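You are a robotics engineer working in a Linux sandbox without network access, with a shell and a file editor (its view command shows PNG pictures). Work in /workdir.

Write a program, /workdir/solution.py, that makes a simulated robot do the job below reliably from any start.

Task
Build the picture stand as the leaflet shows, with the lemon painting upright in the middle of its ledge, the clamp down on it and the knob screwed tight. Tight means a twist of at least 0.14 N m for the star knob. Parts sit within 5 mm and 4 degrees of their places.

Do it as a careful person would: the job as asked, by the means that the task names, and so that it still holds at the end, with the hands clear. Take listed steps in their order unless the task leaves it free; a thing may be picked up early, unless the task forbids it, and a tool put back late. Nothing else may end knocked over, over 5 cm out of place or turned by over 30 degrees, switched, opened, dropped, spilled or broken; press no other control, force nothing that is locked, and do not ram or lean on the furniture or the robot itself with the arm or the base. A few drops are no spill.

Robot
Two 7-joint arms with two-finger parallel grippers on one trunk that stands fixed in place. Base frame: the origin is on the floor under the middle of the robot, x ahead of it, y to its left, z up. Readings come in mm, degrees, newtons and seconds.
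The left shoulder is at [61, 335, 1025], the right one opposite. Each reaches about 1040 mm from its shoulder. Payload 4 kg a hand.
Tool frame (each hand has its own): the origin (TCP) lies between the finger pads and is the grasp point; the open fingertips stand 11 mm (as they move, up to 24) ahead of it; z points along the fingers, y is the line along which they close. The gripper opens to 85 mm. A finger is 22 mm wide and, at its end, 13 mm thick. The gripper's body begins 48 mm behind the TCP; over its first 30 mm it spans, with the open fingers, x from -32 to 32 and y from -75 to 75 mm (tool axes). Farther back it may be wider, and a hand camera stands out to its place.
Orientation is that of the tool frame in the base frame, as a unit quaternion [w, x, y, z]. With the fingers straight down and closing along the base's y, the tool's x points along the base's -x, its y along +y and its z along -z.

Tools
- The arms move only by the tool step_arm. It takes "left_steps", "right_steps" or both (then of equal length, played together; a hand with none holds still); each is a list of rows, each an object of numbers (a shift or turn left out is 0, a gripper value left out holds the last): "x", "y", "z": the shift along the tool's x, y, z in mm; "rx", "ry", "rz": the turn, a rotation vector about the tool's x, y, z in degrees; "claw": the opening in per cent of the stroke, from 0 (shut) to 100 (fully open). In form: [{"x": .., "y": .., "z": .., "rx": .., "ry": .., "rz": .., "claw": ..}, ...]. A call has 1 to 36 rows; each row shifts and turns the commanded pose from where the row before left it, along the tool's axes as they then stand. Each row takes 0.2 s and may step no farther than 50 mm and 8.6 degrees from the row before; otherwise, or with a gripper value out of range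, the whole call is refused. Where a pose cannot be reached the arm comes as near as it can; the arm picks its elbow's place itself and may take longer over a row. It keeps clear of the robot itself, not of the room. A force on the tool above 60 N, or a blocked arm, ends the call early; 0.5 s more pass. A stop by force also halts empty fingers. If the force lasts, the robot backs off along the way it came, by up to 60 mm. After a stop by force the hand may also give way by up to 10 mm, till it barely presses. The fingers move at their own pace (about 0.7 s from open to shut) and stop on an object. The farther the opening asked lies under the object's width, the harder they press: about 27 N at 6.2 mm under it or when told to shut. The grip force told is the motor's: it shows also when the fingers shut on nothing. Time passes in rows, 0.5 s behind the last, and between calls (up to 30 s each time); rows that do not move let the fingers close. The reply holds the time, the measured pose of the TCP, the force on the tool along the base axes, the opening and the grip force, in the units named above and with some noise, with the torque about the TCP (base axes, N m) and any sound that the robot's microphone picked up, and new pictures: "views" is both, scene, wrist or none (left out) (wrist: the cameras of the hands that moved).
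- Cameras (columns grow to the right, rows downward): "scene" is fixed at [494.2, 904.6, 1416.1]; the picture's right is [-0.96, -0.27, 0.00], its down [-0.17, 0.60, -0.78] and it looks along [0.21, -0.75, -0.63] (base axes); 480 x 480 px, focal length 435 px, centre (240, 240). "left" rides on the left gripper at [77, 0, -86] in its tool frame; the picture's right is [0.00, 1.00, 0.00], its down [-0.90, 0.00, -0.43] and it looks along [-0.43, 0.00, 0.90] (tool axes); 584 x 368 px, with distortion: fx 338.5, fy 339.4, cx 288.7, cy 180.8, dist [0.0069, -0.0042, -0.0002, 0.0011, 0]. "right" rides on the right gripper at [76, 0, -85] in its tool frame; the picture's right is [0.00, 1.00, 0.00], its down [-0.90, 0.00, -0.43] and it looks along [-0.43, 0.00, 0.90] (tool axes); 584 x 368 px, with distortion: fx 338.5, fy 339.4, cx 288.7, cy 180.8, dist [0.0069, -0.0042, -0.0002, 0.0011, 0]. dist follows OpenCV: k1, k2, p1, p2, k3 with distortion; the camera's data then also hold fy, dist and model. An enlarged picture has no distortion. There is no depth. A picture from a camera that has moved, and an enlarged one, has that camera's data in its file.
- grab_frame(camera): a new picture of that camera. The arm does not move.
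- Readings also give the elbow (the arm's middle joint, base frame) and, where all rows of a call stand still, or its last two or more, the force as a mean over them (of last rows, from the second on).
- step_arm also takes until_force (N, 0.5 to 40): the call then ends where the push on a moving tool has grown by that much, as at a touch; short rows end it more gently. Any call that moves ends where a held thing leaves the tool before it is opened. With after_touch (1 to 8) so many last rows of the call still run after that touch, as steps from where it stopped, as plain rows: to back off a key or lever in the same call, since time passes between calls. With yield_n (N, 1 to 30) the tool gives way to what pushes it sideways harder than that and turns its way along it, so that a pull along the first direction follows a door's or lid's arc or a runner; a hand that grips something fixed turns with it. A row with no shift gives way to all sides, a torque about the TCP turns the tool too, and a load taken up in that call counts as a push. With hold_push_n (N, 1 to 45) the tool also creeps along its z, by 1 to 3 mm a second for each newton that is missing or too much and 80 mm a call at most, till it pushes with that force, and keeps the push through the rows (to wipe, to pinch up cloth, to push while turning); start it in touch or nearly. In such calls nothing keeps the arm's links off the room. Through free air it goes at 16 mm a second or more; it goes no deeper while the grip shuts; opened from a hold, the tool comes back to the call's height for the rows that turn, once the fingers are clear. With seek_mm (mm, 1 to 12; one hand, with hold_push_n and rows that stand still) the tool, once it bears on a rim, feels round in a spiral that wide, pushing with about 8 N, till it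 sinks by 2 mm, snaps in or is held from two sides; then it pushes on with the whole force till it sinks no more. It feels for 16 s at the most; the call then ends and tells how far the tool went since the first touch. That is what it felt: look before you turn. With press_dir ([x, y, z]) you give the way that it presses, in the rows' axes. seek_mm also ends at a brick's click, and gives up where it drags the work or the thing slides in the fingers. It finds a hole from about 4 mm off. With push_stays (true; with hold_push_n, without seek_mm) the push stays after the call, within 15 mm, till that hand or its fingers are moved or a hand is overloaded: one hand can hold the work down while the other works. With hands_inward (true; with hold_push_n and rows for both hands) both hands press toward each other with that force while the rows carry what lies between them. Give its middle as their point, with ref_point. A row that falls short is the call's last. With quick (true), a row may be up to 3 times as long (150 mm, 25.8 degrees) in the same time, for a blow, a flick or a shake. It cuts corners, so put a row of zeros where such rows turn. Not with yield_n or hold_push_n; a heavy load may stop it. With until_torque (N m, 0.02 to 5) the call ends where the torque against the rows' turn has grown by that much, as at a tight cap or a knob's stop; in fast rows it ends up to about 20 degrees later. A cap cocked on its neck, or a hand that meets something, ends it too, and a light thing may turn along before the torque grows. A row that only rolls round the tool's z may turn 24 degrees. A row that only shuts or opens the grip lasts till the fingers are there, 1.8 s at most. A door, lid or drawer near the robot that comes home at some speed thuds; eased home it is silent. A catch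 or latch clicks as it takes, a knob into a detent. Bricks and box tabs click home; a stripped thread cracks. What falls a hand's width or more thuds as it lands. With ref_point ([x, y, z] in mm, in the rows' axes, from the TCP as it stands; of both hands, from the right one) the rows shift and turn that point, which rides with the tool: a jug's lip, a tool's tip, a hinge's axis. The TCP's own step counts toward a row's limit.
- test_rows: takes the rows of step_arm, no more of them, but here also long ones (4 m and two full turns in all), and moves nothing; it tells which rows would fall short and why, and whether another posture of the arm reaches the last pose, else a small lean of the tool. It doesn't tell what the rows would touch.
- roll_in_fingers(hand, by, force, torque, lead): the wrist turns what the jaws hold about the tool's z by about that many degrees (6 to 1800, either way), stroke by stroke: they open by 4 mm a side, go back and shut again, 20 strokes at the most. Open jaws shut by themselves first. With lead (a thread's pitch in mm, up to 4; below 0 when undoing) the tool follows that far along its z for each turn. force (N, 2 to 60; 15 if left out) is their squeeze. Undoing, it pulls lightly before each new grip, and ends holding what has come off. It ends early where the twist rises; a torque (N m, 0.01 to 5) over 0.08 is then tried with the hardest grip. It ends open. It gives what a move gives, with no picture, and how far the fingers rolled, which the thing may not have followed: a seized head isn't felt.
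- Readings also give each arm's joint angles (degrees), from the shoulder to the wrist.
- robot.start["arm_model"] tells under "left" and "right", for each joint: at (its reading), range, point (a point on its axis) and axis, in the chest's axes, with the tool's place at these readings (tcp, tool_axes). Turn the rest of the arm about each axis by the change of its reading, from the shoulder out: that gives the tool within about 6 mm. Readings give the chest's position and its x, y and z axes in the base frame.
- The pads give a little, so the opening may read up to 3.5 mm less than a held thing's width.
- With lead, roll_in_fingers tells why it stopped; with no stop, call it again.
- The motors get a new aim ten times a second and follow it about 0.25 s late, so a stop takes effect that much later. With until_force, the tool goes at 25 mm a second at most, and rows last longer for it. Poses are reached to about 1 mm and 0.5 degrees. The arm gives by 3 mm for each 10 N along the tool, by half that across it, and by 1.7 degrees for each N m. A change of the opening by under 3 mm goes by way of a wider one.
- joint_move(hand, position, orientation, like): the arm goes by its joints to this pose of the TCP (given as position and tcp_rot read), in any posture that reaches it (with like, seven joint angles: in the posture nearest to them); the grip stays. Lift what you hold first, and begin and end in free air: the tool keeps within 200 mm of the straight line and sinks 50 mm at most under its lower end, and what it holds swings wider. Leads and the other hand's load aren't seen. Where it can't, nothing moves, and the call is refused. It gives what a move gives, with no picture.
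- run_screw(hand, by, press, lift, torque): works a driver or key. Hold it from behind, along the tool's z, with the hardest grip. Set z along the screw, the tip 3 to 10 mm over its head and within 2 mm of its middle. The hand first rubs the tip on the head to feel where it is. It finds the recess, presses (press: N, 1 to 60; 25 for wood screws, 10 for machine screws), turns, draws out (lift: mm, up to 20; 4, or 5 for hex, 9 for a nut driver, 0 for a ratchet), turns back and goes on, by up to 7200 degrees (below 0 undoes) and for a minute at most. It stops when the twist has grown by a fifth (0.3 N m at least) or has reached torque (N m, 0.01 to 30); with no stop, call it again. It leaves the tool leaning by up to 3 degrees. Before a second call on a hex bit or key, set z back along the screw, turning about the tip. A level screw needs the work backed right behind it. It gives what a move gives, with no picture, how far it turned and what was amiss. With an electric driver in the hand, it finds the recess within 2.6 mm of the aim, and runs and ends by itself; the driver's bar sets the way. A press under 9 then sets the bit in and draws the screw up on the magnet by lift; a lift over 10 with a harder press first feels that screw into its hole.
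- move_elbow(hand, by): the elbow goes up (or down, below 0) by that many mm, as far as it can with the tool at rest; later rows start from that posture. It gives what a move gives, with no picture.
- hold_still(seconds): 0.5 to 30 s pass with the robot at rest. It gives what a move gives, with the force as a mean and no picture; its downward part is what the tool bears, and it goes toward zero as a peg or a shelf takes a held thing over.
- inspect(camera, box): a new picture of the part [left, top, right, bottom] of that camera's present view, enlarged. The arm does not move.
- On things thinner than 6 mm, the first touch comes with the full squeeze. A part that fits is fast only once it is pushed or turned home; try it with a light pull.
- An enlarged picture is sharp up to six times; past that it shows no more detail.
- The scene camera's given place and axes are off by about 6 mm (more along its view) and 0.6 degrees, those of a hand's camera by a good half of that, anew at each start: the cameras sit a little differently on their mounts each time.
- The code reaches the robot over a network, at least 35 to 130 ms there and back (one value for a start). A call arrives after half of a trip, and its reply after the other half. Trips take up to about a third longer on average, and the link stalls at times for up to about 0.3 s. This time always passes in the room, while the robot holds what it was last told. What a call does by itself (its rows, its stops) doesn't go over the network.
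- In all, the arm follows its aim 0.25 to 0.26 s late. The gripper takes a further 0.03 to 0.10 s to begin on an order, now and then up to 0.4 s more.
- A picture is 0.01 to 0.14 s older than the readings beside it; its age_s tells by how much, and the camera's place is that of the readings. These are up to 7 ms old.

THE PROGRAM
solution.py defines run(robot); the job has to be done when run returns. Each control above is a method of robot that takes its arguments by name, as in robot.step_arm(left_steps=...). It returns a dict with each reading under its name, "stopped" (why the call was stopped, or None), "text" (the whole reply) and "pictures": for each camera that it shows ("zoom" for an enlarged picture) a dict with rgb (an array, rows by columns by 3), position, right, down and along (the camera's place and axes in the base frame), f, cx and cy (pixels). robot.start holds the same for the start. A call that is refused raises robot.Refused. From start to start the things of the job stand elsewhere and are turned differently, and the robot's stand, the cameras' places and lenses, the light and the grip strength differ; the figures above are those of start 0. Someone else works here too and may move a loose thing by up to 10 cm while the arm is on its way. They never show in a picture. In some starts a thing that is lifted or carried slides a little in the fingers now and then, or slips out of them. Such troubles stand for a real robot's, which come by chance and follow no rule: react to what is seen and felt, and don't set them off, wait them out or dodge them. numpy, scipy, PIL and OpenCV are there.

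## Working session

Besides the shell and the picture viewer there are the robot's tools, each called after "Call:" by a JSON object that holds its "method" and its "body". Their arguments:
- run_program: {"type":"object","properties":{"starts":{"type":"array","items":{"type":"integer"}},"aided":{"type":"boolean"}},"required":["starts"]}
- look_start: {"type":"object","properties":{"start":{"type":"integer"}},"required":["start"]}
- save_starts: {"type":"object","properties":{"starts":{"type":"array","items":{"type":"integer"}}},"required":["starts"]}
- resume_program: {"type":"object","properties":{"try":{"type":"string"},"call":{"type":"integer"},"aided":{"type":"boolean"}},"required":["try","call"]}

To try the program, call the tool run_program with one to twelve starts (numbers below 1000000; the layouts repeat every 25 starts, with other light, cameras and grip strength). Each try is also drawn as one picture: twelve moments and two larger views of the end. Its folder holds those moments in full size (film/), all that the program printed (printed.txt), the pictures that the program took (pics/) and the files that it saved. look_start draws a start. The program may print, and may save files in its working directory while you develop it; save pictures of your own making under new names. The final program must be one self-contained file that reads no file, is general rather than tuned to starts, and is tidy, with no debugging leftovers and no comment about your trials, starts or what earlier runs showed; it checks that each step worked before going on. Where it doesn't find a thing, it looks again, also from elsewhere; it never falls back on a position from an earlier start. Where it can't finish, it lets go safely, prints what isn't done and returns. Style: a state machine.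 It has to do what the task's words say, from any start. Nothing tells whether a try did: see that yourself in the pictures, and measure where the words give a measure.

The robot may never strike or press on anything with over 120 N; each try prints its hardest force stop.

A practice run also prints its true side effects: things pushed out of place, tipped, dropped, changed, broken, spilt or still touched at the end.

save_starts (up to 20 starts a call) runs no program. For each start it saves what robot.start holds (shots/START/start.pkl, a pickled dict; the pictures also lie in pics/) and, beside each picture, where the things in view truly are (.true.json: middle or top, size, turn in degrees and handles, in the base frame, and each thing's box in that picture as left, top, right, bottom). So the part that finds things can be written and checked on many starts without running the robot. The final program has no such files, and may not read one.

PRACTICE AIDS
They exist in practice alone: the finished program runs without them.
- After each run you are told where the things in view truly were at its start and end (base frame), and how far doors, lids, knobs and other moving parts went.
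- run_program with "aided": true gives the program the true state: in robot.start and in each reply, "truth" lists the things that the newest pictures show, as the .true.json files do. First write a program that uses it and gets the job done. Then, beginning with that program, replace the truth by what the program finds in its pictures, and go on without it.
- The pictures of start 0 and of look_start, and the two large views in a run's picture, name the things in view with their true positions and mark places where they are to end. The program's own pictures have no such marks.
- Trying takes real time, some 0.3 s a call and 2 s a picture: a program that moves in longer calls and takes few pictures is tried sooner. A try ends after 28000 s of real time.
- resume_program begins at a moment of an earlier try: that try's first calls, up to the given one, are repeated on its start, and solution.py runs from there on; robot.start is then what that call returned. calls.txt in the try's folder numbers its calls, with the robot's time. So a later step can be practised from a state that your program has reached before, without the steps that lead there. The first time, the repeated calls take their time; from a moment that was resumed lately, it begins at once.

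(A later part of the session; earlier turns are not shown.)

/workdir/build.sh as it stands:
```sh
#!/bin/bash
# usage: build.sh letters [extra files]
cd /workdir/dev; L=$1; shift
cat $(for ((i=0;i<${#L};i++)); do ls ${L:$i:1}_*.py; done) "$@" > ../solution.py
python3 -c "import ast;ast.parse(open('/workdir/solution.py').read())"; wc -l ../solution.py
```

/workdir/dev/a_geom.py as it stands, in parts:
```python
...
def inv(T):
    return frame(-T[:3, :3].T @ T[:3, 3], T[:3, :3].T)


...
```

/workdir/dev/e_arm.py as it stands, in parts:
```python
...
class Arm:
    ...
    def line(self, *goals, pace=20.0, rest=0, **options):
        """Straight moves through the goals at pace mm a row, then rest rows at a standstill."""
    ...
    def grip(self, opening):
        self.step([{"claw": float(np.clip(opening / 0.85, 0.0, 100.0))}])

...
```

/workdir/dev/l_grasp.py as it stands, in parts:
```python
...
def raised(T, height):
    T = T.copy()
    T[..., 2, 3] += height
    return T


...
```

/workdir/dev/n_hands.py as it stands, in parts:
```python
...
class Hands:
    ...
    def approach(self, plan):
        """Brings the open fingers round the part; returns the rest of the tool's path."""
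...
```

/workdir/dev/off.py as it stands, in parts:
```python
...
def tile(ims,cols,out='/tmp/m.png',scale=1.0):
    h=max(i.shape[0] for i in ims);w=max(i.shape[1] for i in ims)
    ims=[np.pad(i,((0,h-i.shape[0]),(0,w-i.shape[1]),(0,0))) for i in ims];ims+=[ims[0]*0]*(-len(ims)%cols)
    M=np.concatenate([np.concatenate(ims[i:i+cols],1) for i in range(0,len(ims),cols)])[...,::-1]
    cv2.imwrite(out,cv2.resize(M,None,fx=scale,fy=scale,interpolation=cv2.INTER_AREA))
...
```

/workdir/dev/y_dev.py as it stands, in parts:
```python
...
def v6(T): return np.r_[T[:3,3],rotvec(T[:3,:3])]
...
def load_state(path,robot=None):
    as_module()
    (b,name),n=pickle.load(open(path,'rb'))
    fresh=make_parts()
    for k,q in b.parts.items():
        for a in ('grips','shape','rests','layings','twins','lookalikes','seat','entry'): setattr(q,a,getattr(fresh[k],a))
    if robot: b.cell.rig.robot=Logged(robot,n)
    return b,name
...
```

Call:
{"method": "resume_program", "body": {"try": "runs/014_start10", "call": 146, "aided": true}}

```text
start 10: the program ran to its end; ended at 853 s after 312 calls; force stops 0; side effects: teasel knob is still touched; picture: runs/016_start10/film.png
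truly, at the start (base frame, mm): stand base middle [628.0, 52.0, 766.0], turned -92.0 degrees; long mast middle [690.0, 250.0, 747.0], turned -90.0 degrees; side post middle [646.0, 303.0, 748.0], turned -96.0 degrees; side post middle [640.0, 353.0, 748.0], turned -88.0 degrees; canvas ledge middle [573.0, -278.0, 758.0], turned -79.0 degrees; top rail middle [641.0, 487.0, 749.0], turned -136.0 degrees; lemon painting middle [811.0, -231.0, 826.0], turned -85.0 degrees; canvas clamp middle [806.0, 63.0, 769.0], turned 39.0 degrees; star knob middle [588.0, -129.0, 761.0], turned 154.0 degrees; knob block middle [695.0, -295.0, 749.0], turned -90.0 degrees
truly, at the end (base frame, mm): stand base middle [628.0, 53.0, 766.0], turned -93.0 degrees; long mast middle [632.0, 53.0, 900.0], turned -92.0 degrees; side post middle [624.0, 143.0, 847.0], turned -93.0 degrees; canvas ledge middle [597.0, 54.0, 806.0], turned -93.0 degrees; top rail middle [638.0, 53.0, 926.0], turned -93.0 degrees; lemon painting middle [604.0, 54.0, 882.0], turned -92.0 degrees; canvas clamp middle [637.0, 53.0, 979.0], turned -92.0 degrees; star knob middle [621.0, 54.0, 997.0], turned -128.0 degrees; painting rest middle [724.0, -228.0, 751.0], turned -84.0 degrees; knob block middle [666.0, -298.0, 749.0], turned -80.0 degrees
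: [-0.056, 0.78, -0.098, 0.616]
right_ft_force: [-2.1, 0.8, 2.6]
right_ft_torque: [-0.03, -0.08, -0.02]
right_finger_gap: 26.8
right_gripper_force: 37.3
right_joint angles: [43.1, 45.2, -25.3, 103.3, 112.9, 77.7, -153.2]
right_elbow: [280.9, -131.3, 1323.1]
right joints allow a turn about the tool's z of: [50.0, -330.0]
chest position: [-0.3, 0.0, 1024.9]
chest axes: [[1.0, 0.0, 0.0001], [0.0, 1.0, 0.0], [-0.0001, 0.0, 1.0]]
    turned -7.8 [-2.1  0.8  2.6]
t: 841.2
left_position: [607.0, 199.6, 1048.4]
left_tcp_rot: [0.533, 0.74, 0.393, -0.117]
left_ft_force: [0.2, 0.7, 0.3]
left_mean force: [0.02, -0.07, -0.18]
left_ft_torque: [0.02, 0.0, -0.01]
left_finger_gap: 64.3
left_gripper_force: 0.1
left_joint angles: [-16.9, 35.5, 0.0, 92.5, -70.0, 76.6, -4.5]
left_elbow: [292.2, 405.8, 1366.7]
right_position: [591.5, 54.7, 1005.0]
right_tcp_rot: [-0.056, 0.78, -0.098, 0.616]
right_ft_force: [-1.6, 0.6, 2.4]
right_mean force: [-2.36, 0.1, 2.92]
right_ft_torque: [-0.04, -0.02, -0.02]
right_finger_gap: 26.8
right_gripper_force: 36.8
right_joint angles: [43.1, 45.2, -25.3, 103.2, 112.9, 77.7, -153.1]
right_elbow: [280.9, -131.3, 1323.1]
chest position: [-0.3, 0.0, 1024.9]
chest axes: [[1.0, 0.0, 0.0001], [0.0, 1.0, 0.0], [-0.0001, 0.0, 1.0]]
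taken
taken
3.13 times; it has an f, cx and cy of its own
    [452] base 0.70 [ 0.6 1. -0.3]; clamp 898 0.71 0.55 [-0.9 4.5 -0.8 -1.6 -0.1 0.5]; HELD knob 488 0.57 0.45 d[-0.  0. -0.1 -0.1 -0.4 0. ] at[ -0.7 -0.4 -10.5  0.  2.1 137.8]
t: 851.0
left_position: [607.1, 199.6, 1048.4]
left_tcp_rot: [0.533, 0.74, 0.393, -0.117]
left_ft_force: [0.2, -0.1, 0.2]
left_ft_torque: [-0.01, -0.01, 0.0]
left_finger_gap: 64.3
left_gripper_force: 0.1
left_joint angles: [-16.9, 35.5, 0.0, 92.5, -70.0, 76.6, -4.5]
left_elbow: [292.2, 405.8, 1366.7]
right_position: [589.3, 54.9, 1005.4]
right_tcp_rot: [-0.055, 0.78, -0.097, 0.616]
right_ft_force: [0.0, 0.2, 3.2]
right_ft_torque: [0.01, -0.13, 0.06]
right_finger_gap: 26.8
right_gripper_force: 36.5
right_joint angles: [43.3, 45.1, -25.4, 103.3, 112.6, 77.9, -153.0]
right_elbow: [280.0, -129.6, 1321.5]
right joints allow a turn about the tool's z of: [50.0, -330.0]
chest position: [-0.2, 0.0, 1024.9]
chest axes: [[1.0, 0.0, 0.0], [0.0, 1.0, 0.0], [0.0, 0.0, 1.0]]
    pull False -2.8 [0.  0.2 3.2]
    [457] base 0.68 [-0.1 -1.  0. ]; clamp 952 0.71 0.56 [-0.8 3.4 -0.8 -1.5 -0.1 0.6]; HELD knob 493 0.58 0.45 d[-0.  0.  0.1 -0.1 -0.1 0.1] at[ -0.6 -0.4 -9.4 -0.1  2.1 137.9]
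[457] t=852 cpu=114 tighten
```

```bash
cd /workdir; grep -v -E "^(left_|right_|chest|t:|taken|right joints|left joints)" runs/016_start10/printed.txt | cut -c1-250
```

```text
[146] t=259 cpu=3 insert
    [150] base 0.65 [-0.1 0.5 0. ]; mast 965 0.87 0.87 [-0.4 -0.2 0.3 -1. -0.4 1.7]; HELD right post 610 0.65 0.62 d[ 1.2 -0.1 -0.5 -0.1 -0.1 0.1] at[-0.1 -1.2 61.9 0.1 0.1 0.2]
    [155] base 0.70 [ 0.1 -0.1 0. ]; mast 856 0.89 0.88 [-0.3 -0.2 0.3 -1. -0.5 1.7]; HELD right post 672 0.60 0.56 d[ 0.1 -0.1 -0.2 -0. -0.1 0. ] at[-0.7 -0.5 36.6 -0.  0.2 -0.3]
    at right post 25.2 True [ 0.2 -0.1 -0.9]
    [164] base 0.71 [-0.1 0.1 -0. ]; mast 848 0.89 0.88 [-0.3 -0.2 0.3 -1. -0.5 1.7]; HELD right post 678 0.60 0.55 d[-0. -0.  0.1 -0.1 -0.  0. ] at[-0.1 0.5 34.2 0.2 -0.1 0.2]
    at right post 0.4 True [1.  0.2 0.7]
    [170] base 0.71 [-0.5 0.2 0.1]; mast 744 0.90 0.85 [-0.1 -0.4 0.3 -1. -0.2 1.7]; HELD right post 648 0.59 0.56 d[ 0.5 -0. -0.1 -0. -0. -0.1] at[ 0.6 -0.3 0.8 0.2 -0.2 0.1]
    [176] base 0.74 [-0.1 -0.2 0.1]; right post 742 0.56 0.46 [ 0.6 0.  0.8 -0.9 -0.1 0.2]
    seated right post 1.0 0.9
[176] t=292 cpu=6 choose_move
[176] t=292 cpu=6 take left post left cost 56 w 20 grasp [  0. -20.  95.] [0.  1.  0.3] fits
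    [181] confirm left post 425 0.73 0.72 [-0.2  0.   0.6  0.  -0.  -0. ]
    [183] confirm left post 358 0.79 0.68 [-0.   0.   0.3 -0.   0.  -0. ]
    [185] confirm left post 282 0.74 0.71 [-0.1  0.  -0.3 -0.   0.  -0. ]
[188] t=316 cpu=6 carry
    [191] base 0.78 [ 0.3 0.3 -0.2]; right post 234 0.59 0.57 [ 0.4 0.  0.8 -0.6 -0.3 0.2]
[195] t=333 cpu=7 insert
    [199] base 0.73 [ 0.3 -0.3 -0. ]; right post 309 0.66 0.63 [ 0.2 -0.1 0.8 -0.8 -0.7 0.2]; HELD left post 190 0.85 0.82 d[ 0.4 -0. -0.4 -0.1 -1. -0.1] at[-0.5 -2.6 59.8 -1. -0.2 -0. ]
    [204] base 0.73 [ 0.  0.1 -0. ]; right post 312 0.68 0.66 [ 0. -0.2 0.8 -0.9 -1.2 0.2]; HELD left post 194 0.88 0.86 d[-0.4 -0.  1.  0.  0.8 -0.1] at[ 0.6 2.3 37.7 0.8 -0.3 0.1]
    at left post 0.7 False [-1.3 -0.4  6.6]
    [210] base 0.76 [ 0.1 -0.1 0.1]; right post 307 0.73 0.71 [-0.2 -0.3 0.8 -0.9 -1.8 0.2]; HELD left post 193 0.81 0.81 d[ 0.2 -0. -0.6 -0.1 -0.4 0.2] at[ 0. -0.6 0.6 -0.5 0.2 -0.1]
    [216] base 0.78 [-0.1 -0.  0. ]; left post 349 0.72 0.71 [-0.4 -1.1 0.7 -1.  0.1 0. ]
    seated left post 1.3 1.0
[216] t=353 cpu=9 choose_move
[216] t=353 cpu=9 take ledge left cost 36 w 52 grasp [  0. -11.  35.] [ 0.   0.9 -0.5] fits
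    [226] confirm ledge 794 0.76 0.67 [ 0.1  0.5  0.  -0.   0.   0. ]
    [228] confirm ledge 573 0.81 0.7 [-0.  -0.1  0.  -0.   0.  -0. ]
    [230] confirm ledge 261 0.68 0.48 [ 0.2 -0.1  0.   0.  -0.  -0.1]
[233] t=390 cpu=10 carry
    [237] base 0.68 [ 0.2 -0.  0. ]; mast 680 0.39 0.39 [ 0.2 -0.7 0.2 -1. -0.2 1.7]; left post 341 0.66 0.38 [-0.4 -0.5 0.6 -0.7 0.1 0. ]
   [240 joint_move] REFUSED it found no way there; nothing moved
[243] t=417 cpu=17 insert
    [247] base 0.70 [-0.1 -0.1 -0. ]; mast 783 0.38 0.33 [ 0.2 -0.8 0.1 -1. -0.5 1.7]; right post 564 0.40 0.27 [-0.7 0.3 0.8 -1.1 -2.8 0.2]; left post 341 0.65 0.41 [-0.4 -0.4 0.6 -0.7 0.1 0. ]; HELD ledge 430 0.78 0.78 d[ 0. -0.  0.7 0.2 0.2 0.1] a
    [254] base 0.71 [ 0. -0.1 0. ]; left post 341 0.64 0.36 [-0.4 -0.4 0.6 -0.7 0.1 0. ]; HELD ledge 607 0.72 0.67 d[ 0.1 -0. -0.1 -0.2 0.1 -0.1] at[ -3.2  4.6 270.5 -0.9 -0.8  0.1]
    at ledge 0.2 False [-4.   1.4  5.4]
    [264] base 0.71 [0.2 0.1 0. ]; left post 570 0.61 0.39 [-0.6 0.5 0.6 -0.6 -0.3 0. ]; HELD ledge 1297 0.53 0.51 d[-0.2 -0.1 0. -0.1 -0.2 0.2] at[-0.7 0.8 -0. -0.1 0.1 -0.3]
    [270] base 0.73 [-0.2 0.2 0. ]; ledge 1648 0.67 0.56 [-0.4 0.5 0.2 -0.  0.1 -0.2]
    seated ledge 0.7 0.2
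[270] t=477 cpu=27 choose_move
[270] t=477 cpu=27 take rail right cost 35 w 28 grasp [-55.   0.  24.] [ 0.9  0.  -0.5] fits
    [276] confirm rail 662 0.82 0.81 [ 0.4 -0.3 -0.   0.  -0.   0.1]
    [278] confirm rail 628 0.77 0.69 [-0.  -0.3 -0.   0.  -0.  -0. ]
    [280] confirm rail 526 0.76 0.74 [ 0.3  0.1 -0.   0.  -0.  -0. ]
[284] t=505 cpu=28 carry
    [287] base 0.78 [ 0.3 -0.7 -0. ]; ledge 367 0.63 0.47 [-0.4 0.  0.  0. -0.3 -0.1]
[293] t=544 cpu=37 insert
    [297] base 0.79 [-0.4 -0.2 -0. ]; ledge 364 0.62 0.49 [-0.3 -0.2 -0.  0.1 -0.6 -0.1]; HELD rail 1187 0.77 0.71 d[-0.5 0.  1.1 0.1 0.1 -0. ] at[ -0.9  1.2 158.  -0.1 -0.2  0.1]
    [301] base 0.79 [ 0.  0.1 -0. ]; ledge 385 0.64 0.54 [-0.1 -0.3 -0.  0.1 -0.8 -0.2]; HELD rail 1308 0.63 0.61 d[ 0.6 0. -0.5 0.1 -0.1 0.2] at[ 1.  6.4 136.5 -1.7  0.  0.3]
    at rail 29.4 False [ 0.8  0.3 -0.4]
    [308] base 0.78 [-0.4 0.5 0. ]; ledge 477 0.64 0.56 [-0.1 0.  0.1 0.1 -0.9 -0.5]; HELD rail 1377 0.61 0.57 d[-0.6 0.  0.6 -0.1 0.3 0.1] at[ 0.8 2.5 27.6 -1.3 0.3 0.3]
    at rail 0.4 False [0.5 0.1 4.3]
    [317] base 0.76 [ 0. -0.4 -0. ]; ledge 653 0.67 0.59 [ 0.  0.2 0.3 0.1 -0.7 -0.6]; HELD rail 1400 0.53 0.49 d[-0.1 0.  0.1 -0.1 -0.1 -0.1] at[-0.8 2.4 -0.3 -0.4 -0. -0. ]
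    [323] base 0.73 [-0.3 0.3 0. ]; rail 1263 0.56 0.49 [-0.4 2.5 -0.2 -0.3 -0.1 0.1]
    seated rail 2.5 0.3
[323] t=594 cpu=51 choose_move
[323] t=594 cpu=53 take painting right cost 64 w 17 grasp [ 40.   0. 170.] [-0.5  0.  -0.9] fits
    [327] confirm painting 584 0.83 0.82 [-0.2 -0.  -0.   0.  -0.  -0.2]
    [329] confirm painting 502 0.78 0.77 [ 0.2 -0.  -0.   0.   0.  -0. ]
    [331] confirm painting 412 0.68 0.67 [ 0.1 -0.1 -0.   0.   0.   0. ]
[340] t=626 cpu=54 carry
    [343] base 0.84 [0.9 0.4 0. ]; rail 421 0.72 0.68 [-0.6 2.7 0.6 -0.3 -0.2 0.2]
[346] t=639 cpu=56 insert
    [350] base 0.87 [-0.6 -0.2 -0. ]; rail 508 0.69 0.66 [-0.6 2.6 0.2 -0.3 0.1 0.2]; HELD painting 872 0.91 0.85 d[ 0.9 0.  3. -0.1 -0.2 -0.1] at[ -0.8 -30.7 37.  -0.1  0.1  0.3]
    [355] base 0.78 [ 0.1 -0.  0. ]; rail 348 0.59 0.53 [-0.6 2.1 0.2 -0.3 0.3 0.4]; HELD painting 890 0.92 0.87 d[ 0.1 0. -0.3 0.  0.1 0.2] at[ 0.4 -3.8 31.6 -0.2 -0.1 -0.4]
    at painting 0.4 False [ 1.6 -1.1  4.2]
    [361] base 0.88 [-0.1 0.1 -0. ]; rail 322 0.74 0.62 [-0.6 2.2 -0. -0.3 0.5 0.3]; HELD painting 561 0.88 0.67 d[ 0.3 0.  0.5 -0.1 -0.1 0.1] at[-0.6 -0.6 -0.3 -0.2 0.1 -0.3]
    [367] base 0.73 [ 0.1 -0.1 -0. ]; painting 734 0.91 0.69 [-0.6 -0.8 -0.3 -2.1 0. -0.2]
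    seated painting 1.1 2.1
[367] t=663 cpu=61 choose_move
[367] t=663 cpu=61 take clamp left cost 12 w 50 grasp [  0. -15.  27.] [ 0.   0.9 -0.5] fits
    [372] confirm clamp 313 0.89 0.87 [ 0.5  0.  -0.8  0.   0.4  0. ]
    [374] confirm clamp 310 0.82 0.81 [ 0.  -0.   0.1  0.   0.1 -0. ]
    [376] confirm clamp 326 0.53 0.46 [ 0.1  0.  -0.   0.   0.   0. ]
[380] t=687 cpu=62 carry
    [383] base 0.61 [-0.9 0.2 -0.2]; painting 381 0.84 0.81 [-0.9 -0.5 -0.1 -1.8 0.1 0. ]
[385] t=701 cpu=63 insert
    [389] base 0.60 [ 0.6 0. -0.1]; painting 414 0.76 0.75 [-1. -0.1 -0.2 -1.8 0. -0.1]; HELD clamp 958 0.69 0.68 d[-0.6 0.1 0.4 0.2 -0.1 0. ] at[ -0.1  0.9 120.8  0.1 -0.3  0.4]
    [393] base 0.61 [-0.2 -0.3 -0.1]; painting 440 0.75 0.74 [-1.1 0.2 -0.3 -1.7 0.1 -0.1]; HELD clamp 927 0.67 0.62 d[-0.1 0.  0.2 -0. -0.  0.1] at[ 0.3 5.5 97.6 -1.2 0.1 0.1]
    at clamp 0.3 True [ 0.3 -0.2  0.5]
    [400] base 0.64 [ 0.2 -0.  0.1]; painting 545 0.75 0.70 [-1.1 0.6 -0.2 -1.5 -0. -0.4]; HELD clamp 931 0.68 0.64 d[0.3 0. 0.1 0. 0.1 0.1] at[-0.6 3.5 -0.4 -1.2 0.1 -0. ]
    [406] base 0.64 [0.5 0.3 0.1]; clamp 787 0.73 0.67 [-1.4 3.1 -0.7 -1.3 0.2 0.3]
    seated clamp 3.5 1.3
[406] t=729 cpu=66 choose_move
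[406] t=729 cpu=66 take knob right cost 18 w 27 grasp [ 0. -0. 54.] [-0.  0. -1.] fits
    [411] confirm knob 206 0.69 0.66 [ 0.4 -0.6 -0.  -0.  -0.  -0.1]
    [413] confirm knob 227 0.6 0.55 [-0.3  0.  -0.   0.   0.   0.3]
    [415] confirm knob 239 0.54 0.51 [-0.  -0.1 -0.   0.   0.  -0. ]
[419] t=752 cpu=67 carry
    [422] base 0.69 [-0.9 -0.1 0.1]; clamp 347 0.63 0.57 [-1.3 3. -0.5 -1.2 0.2 0.2]
[424] t=775 cpu=68 start_thread
    [428] base 0.68 [ 1.2 0.6 -0.1]; clamp 962 0.71 0.68 [-1.3 3. -0.4 -1.3 0.1 -0.1]; HELD knob 506 0.53 0.38 d[-1.6 0.  0.7 -0.  0.6 0. ] at[ 0.  0.9 32. -0.5 -0.4 0.1]
    [434] base 0.66 [-0.1 0.2 0. ]; clamp 997 0.76 0.72 [-1.1 2.9 -0.6 -1.3 0.1 -0.1]; HELD knob 524 0.58 0.48 d[ 0.1 0.1 0. -0.  0.4 -0. ] at[-0.6 0.3 4.2 -1.3 0.7 98.2]
    [440] base 0.69 [-0.1 -0.1 -0. ]; clamp 1020 0.75 0.71 [-0.9 2.9 -0.6 -1.2 0. -0.1]; HELD knob 507 0.56 0.50 d[ 0.1 0. -0. -0. -0.1 0.1] at[-1.1 -0.1 -0.8 -0.9 1.2 98.3]
    touch False -4.1 [ 0.3 -0.7 -0.6]
    [446] base 0.74 [-0.8 -0.1 0.4]; clamp 1061 0.74 0.70 [-1.  2.6 -0.7 -1.5 -0.1 0.3]; HELD knob 540 0.58 0.53 d[ 0.3 0. -0.1 -0. -0.2 0. ] at[-0.4 -0.2 -7.7 -1.2 1.2 98.3]
    turned -7.8 [-2.1  0.8  2.6]
3.13 times; it has an f, cx and cy of its own
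    [452] base 0.70 [ 0.6 1. -0.3]; clamp 898 0.71 0.55 [-0.9 4.5 -0.8 -1.6 -0.1 0.5]; HELD knob 488 0.57 0.45 d[-0.  0. -0.1 -0.1 -0.4 0. ] at[ -0.7 -0.4 -10.5  0.  2.1 137.8]
    pull False -2.8 [0.  0.2 3.2]
    [457] base 0.68 [-0.1 -1.  0. ]; clamp 952 0.71 0.56 [-0.8 3.4 -0.8 -1.5 -0.1 0.6]; HELD knob 493 0.58 0.45 d[-0.  0.  0.1 -0.1 -0.1 0.1] at[ -0.6 -0.4 -9.4 -0.1  2.1 137.9]
[457] t=852 cpu=114 tighten
```

View /workdir/runs/016_start10/film.png

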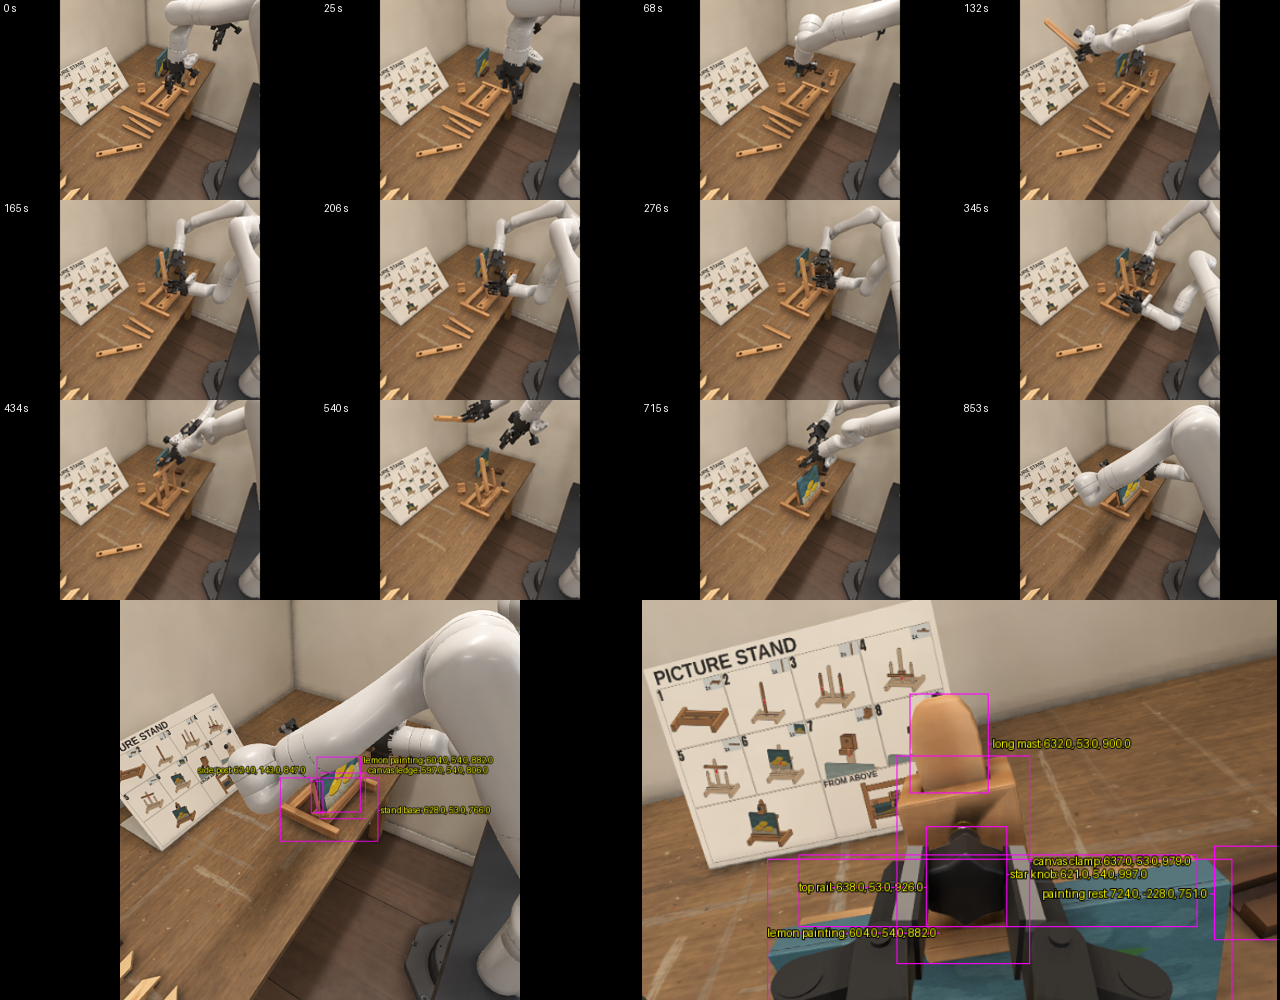

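```bash
cd /workdir; tail -3 runs/016_start10/calls.txt; ls runs/016_start10/pics | tr '\n' ' ' | cut -c1-1500; python3 - <<'E'
exec(open('/workdir/dev/off.py').read())
import cv2,numpy as np
d='/workdir/runs/016_start10/'
ims=[cv2.resize(cv2.imread(d+f)[...,::-1],(584,368),interpolation=cv2.INTER_AREA) for f in ['m343_0.jpg','m350_0.jpg','m350_1.jpg','m440_0.jpg','m440_2.jpg','m446_2.jpg','m452_0.jpg','m452_2.jpg','m457_2.jpg']]
tile(ims,3)
E
grep -n "painting" -A1 runs/016_start10/printed.txt | head -0; sed -n 178,200p runs/016_start10/calls.txt
```

```text
455 852.5 s grab_frame
456 852.6 s grab_frame
457 852.8 s inspect
174_left.json 174_left.png 175_right.json 175_right.png 176_zoom.json 176_zoom.png 179_left.json 179_left.png 180_right.json 180_right.png 181_zoom.json 181_zoom.png 189_left.json 189_left.png 190_right.json 190_right.png 191_zoom.json 191_zoom.png 195_left.json 195_left.png 196_right.json 196_right.png 197_zoom.json 197_zoom.png 203_left.json 203_left.png 204_right.json 204_right.png 209_left.json 209_left.png 212_left.json 212_left.png 214_left.json 214_left.png 220_right.json 220_right.png 227_left.json 227_left.png 228_right.json 228_right.png 229_zoom.json 229_zoom.png 232_left.json 232_left.png 233_right.json 233_right.png 234_zoom.json 234_zoom.png 239_left.json 239_left.png 240_right.json 240_right.png 241_zoom.json 241_zoom.png 246_left.json 246_left.png 247_right.json 247_right.png 258_left.json 258_left.png 260_left.json 260_left.png 262_left.json 262_left.png 270_right.json 270_right.png 280_left.json 280_left.png 281_right.json 281_right.png 282_zoom.json 282_zoom.png 287_left.json 287_left.png 288_right.json 288_right.png 289_zoom.json 289_zoom.png 299_left.json 299_left.png 300_right.json 300_right.png 301_zoom.json 301_zoom.png 306_left.json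 306_left.png 307_right.json 307_right.png 314_right.json 314_right.png 316_right.json 316_right.png 318_right.json 318_right.png 326_left.json 326_left.png 335_right.json 335_right.png 336_left.json 336_left.png 337_zoom.json 337_zoom.png 339_right.json 339_right.png 340_left.json 340_left.png 341_zoom.json 341_zoom.png 34
178 301.1 s joint_move
179 303.9 s joint_move
180 304.7 s step_arm
181 304.8 s grab_frame
182 307.7 s step_arm
183 307.8 s grab_frame
184 310.6 s step_arm
185 310.8 s grab_frame
186 311.8 s step_arm
187 314.2 s step_arm
188 315.8 s step_arm
189 318.5 s joint_move
190 319.9 s hold_still
191 320.0 s grab_frame
192 322.5 s joint_move
193 325.6 s joint_move
194 328.4 s joint_move
195 333.0 s joint_move
196 334.4 s hold_still
197 334.5 s grab_frame
198 334.6 s grab_frame
199 334.8 s inspect
200 336.5 s step_arm
```

View /tmp/m.png

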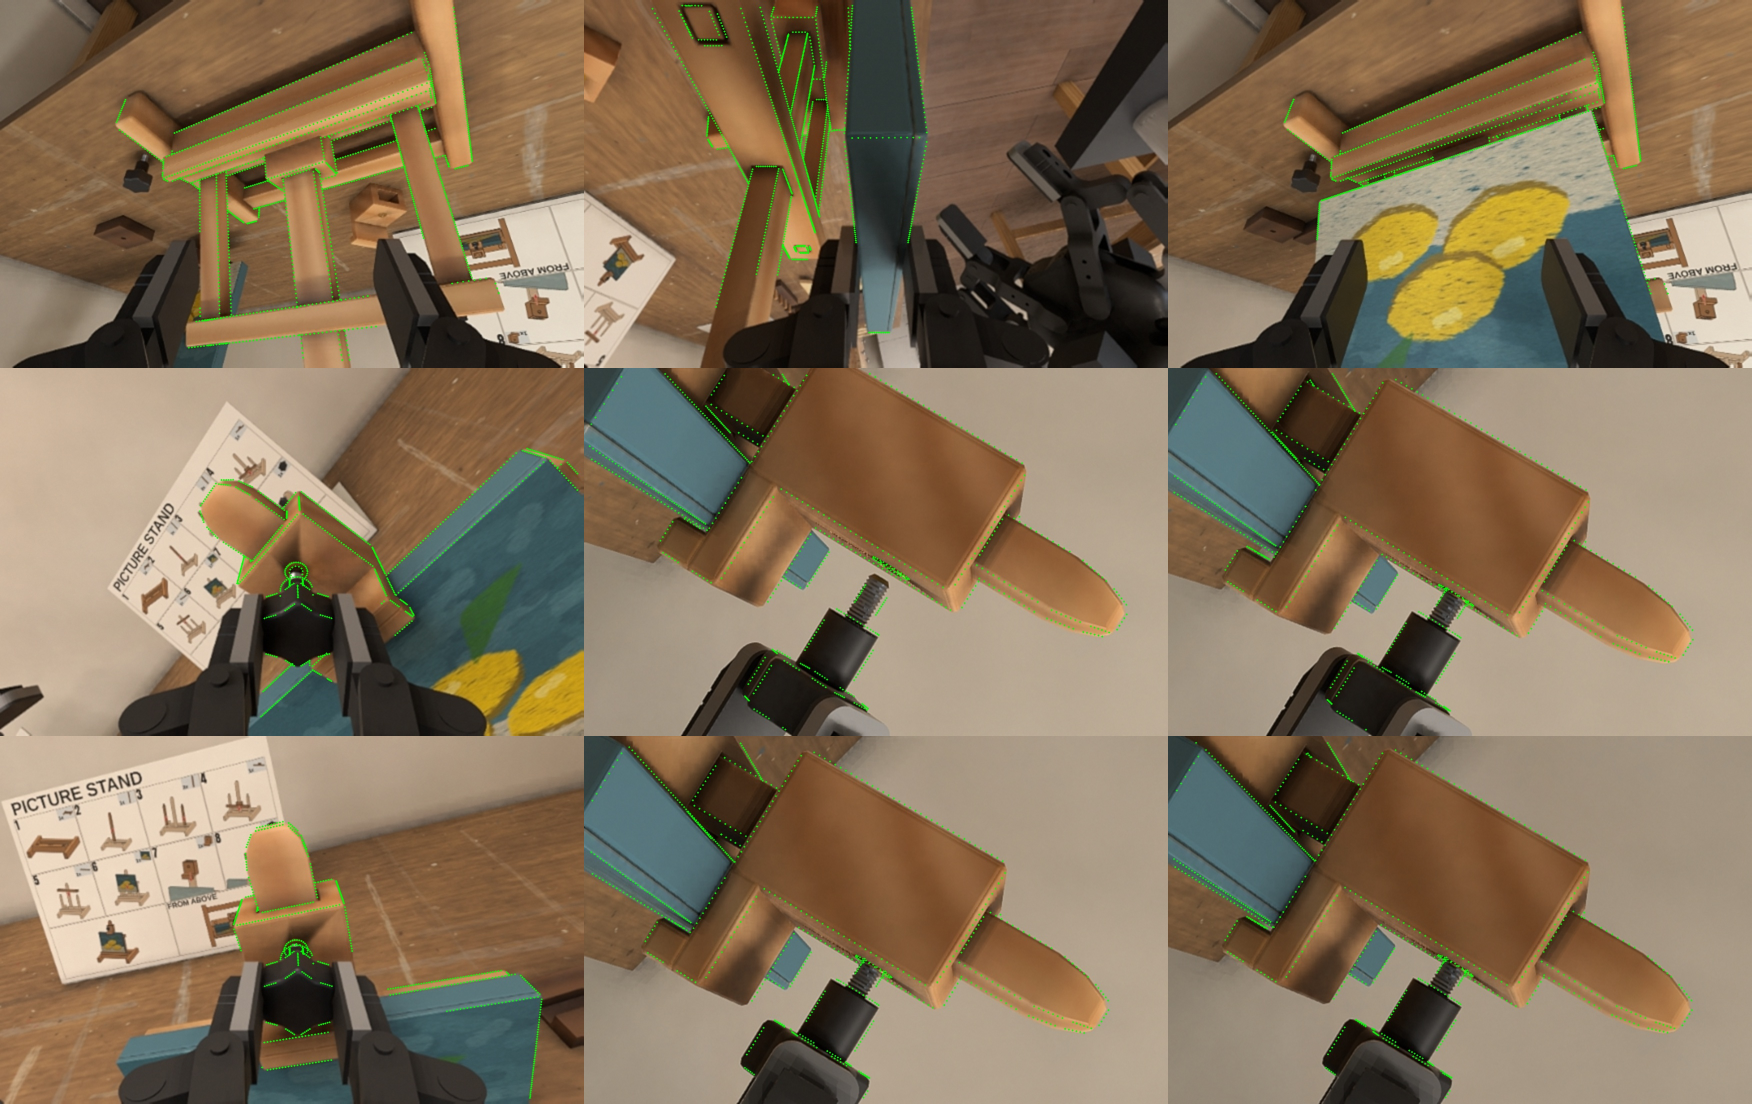

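```bash
cd /workdir/dev; cat > t_exp3.py <<'E'
def run(robot):
    b,name=load_state('/workdir/runs/016_start10/s_take_323.pkl',robot); c=b.cell; arm=b.plan.arm; plan=b.plan
    c.rig.readings.update(robot.start)
    for T in plan.take_path: print(v6(inv(plan.part.pose)@T@inv(plan.grasp)))
    sc=robot.grab_frame(camera='scene')['pictures']['scene']
    d=np.array([790,-231,840])-sc['position']; u=sc['cx']+sc['f']*(d@sc['right'])/(d@sc['along']); v=sc['cy']+sc['f']*(d@sc['down'])/(d@sc['along'])
    k=[0]
    def snap():
        k[0]+=1; im=robot.inspect(camera='scene',box=[u-55,v-55,u+55,v+55])['pictures']['zoom']['rgb']; cv2.imwrite(f'z{k[0]:02d}.jpg',im[...,::-1])
        print(k[0],v6(arm.pose),arm.force,arm.opening)
    path=b.hands.approach(plan); snap()
    for pose, spare in zip(path[1:-2], (26.0, 13.0, 4.0)):
        print(arm.line(pose, pace=3.0, until_force=8.0)); arm.grip(plan.width + spare); snap()
    arm.grip(0); snap()
    for p in path[-2:]: print(arm.line(p,pace=4.0,rest=3)); snap()
    for z in (20,40): print(arm.line(raised(path[-1],z),pace=4.0,rest=3)); snap()
E
cd ..; ./build.sh abcdefghijklmno y_dev.py t_exp3.py
```

```text
2605 ../solution.py
```

Call:
{"method": "resume_program", "body": {"try": "runs/016_start10", "call": 323, "aided": true}}

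```text
start 10: the program ran to its end; ended at 628 s after 29 calls; force stops 0; side effects: teasel rest tipped; lemon painting is still touched; picture: runs/017_start10/film.png
truly, at the start (base frame, mm): stand base middle [628.0, 52.0, 766.0], turned -92.0 degrees; long mast middle [690.0, 250.0, 747.0], turned -90.0 degrees; side post middle [646.0, 303.0, 748.0], turned -96.0 degrees; side post middle [640.0, 353.0, 748.0], turned -88.0 degrees; canvas ledge middle [573.0, -278.0, 758.0], turned -79.0 degrees; top rail middle [641.0, 487.0, 749.0], turned -136.0 degrees; lemon painting middle [811.0, -231.0, 826.0], turned -85.0 degrees; canvas clamp middle [806.0, 63.0, 769.0], turned 39.0 degrees; star knob middle [588.0, -129.0, 761.0], turned 154.0 degrees; knob block middle [695.0, -295.0, 749.0], turned -90.0 degrees
truly, at the end (base frame, mm): stand base middle [628.0, 53.0, 766.0], turned -93.0 degrees; long mast middle [632.0, 53.0, 900.0], turned -93.0 degrees; side post middle [615.0, -37.0, 847.0], turned -93.0 degrees; side post middle [624.0, 143.0, 847.0], turned -93.0 degrees; canvas ledge middle [597.0, 54.0, 806.0], turned -93.0 degrees; top rail middle [638.0, 53.0, 926.0], turned -93.0 degrees; lemon painting middle [778.0, -232.0, 919.0], turned -84.0 degrees; canvas clamp middle [806.0, 63.0, 769.0], turned 39.0 degrees; star knob middle [588.0, -129.0, 761.0], turned 154.0 degrees; painting rest middle [797.0, -204.0, 795.0], turned -80.0 degrees; knob block middle [695.0, -295.0, 749.0], turned -90.0 degrees
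[27.5  32.74 39.93 22.   -0.   -0.  ]
[15.   40.85 19.86 22.   -0.   -0.  ]
[-0.   50.58 -4.23 22.   -0.   -0.  ]
[-0.   30.08 -0.57 18.8  -0.    0.  ]
[-0.   11.36  3.58 16.    0.    0.  ]
[-0.   -2.49  8.29 14.    0.    0.  ]
[-0.   -8.54 32.55 14.    0.    0.  ]
[ -0.   -14.59  56.8   14.     0.     0.  ]
    [327] confirm painting 588 0.84 0.83 [ 0.  -0.1 -0.   0.  -0.  -0.2]
    [329] confirm painting 509 0.79 0.78 [ 0.   0.1 -0.  -0.   0.  -0. ]
    [331] confirm painting 414 0.71 0.69 [ 0.2 -0.3 -0.   0.   0.  -0. ]
1 [ 801.5  -271.8   898.7  -111.2    91.2     9.39] [-0.4  0.  -0.4] 56.7
None
2 [ 790.5  -272.7   905.6  -112.11   93.3    12.54] [-0.1 -1.1 -0.4] 42.7
None
3 [ 779.8  -274.1   913.2  -112.7    95.57   15.13] [0.6 0.1 0.4] 30.1
None
4 [ 770.1  -276.    919.1  -113.12   96.83   16.91] [ 0.1 -0.7  0.3] 21.6
5 [ 770.2  -276.1   919.2  -113.12   96.83   16.91] [ 0.1 -0.1  0.4] 17.2
None
6 [ 764.9  -275.5   942.5  -113.43   96.21   17.22] [-0.1  0.5 -0.9] 17.2
None
7 [ 759.2  -275.5   967.4  -113.43   96.21   17.22] [ 0.5  1.  -1.4] 17.2
None
8 [ 759.2  -274.9   987.2  -113.42   96.2    17.38] [ 0.3  0.5 -0.7] 17.2
None
9 [ 758.6  -275.5  1008.1  -113.29   96.24   17.2 ] [ 0.1  0.4 -2.5] 17.2
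```

```bash
cd /workdir; python3 - <<'E'
exec(open('/workdir/dev/off.py').read())
import cv2,numpy as np
tile([cv2.imread(f)[...,::-1] for f in sorted(glob.glob('/workdir/runs/017_start10/z*.jpg'))],5,scale=0.75)
E
```

```text
(no output)
```

View /tmp/m.png

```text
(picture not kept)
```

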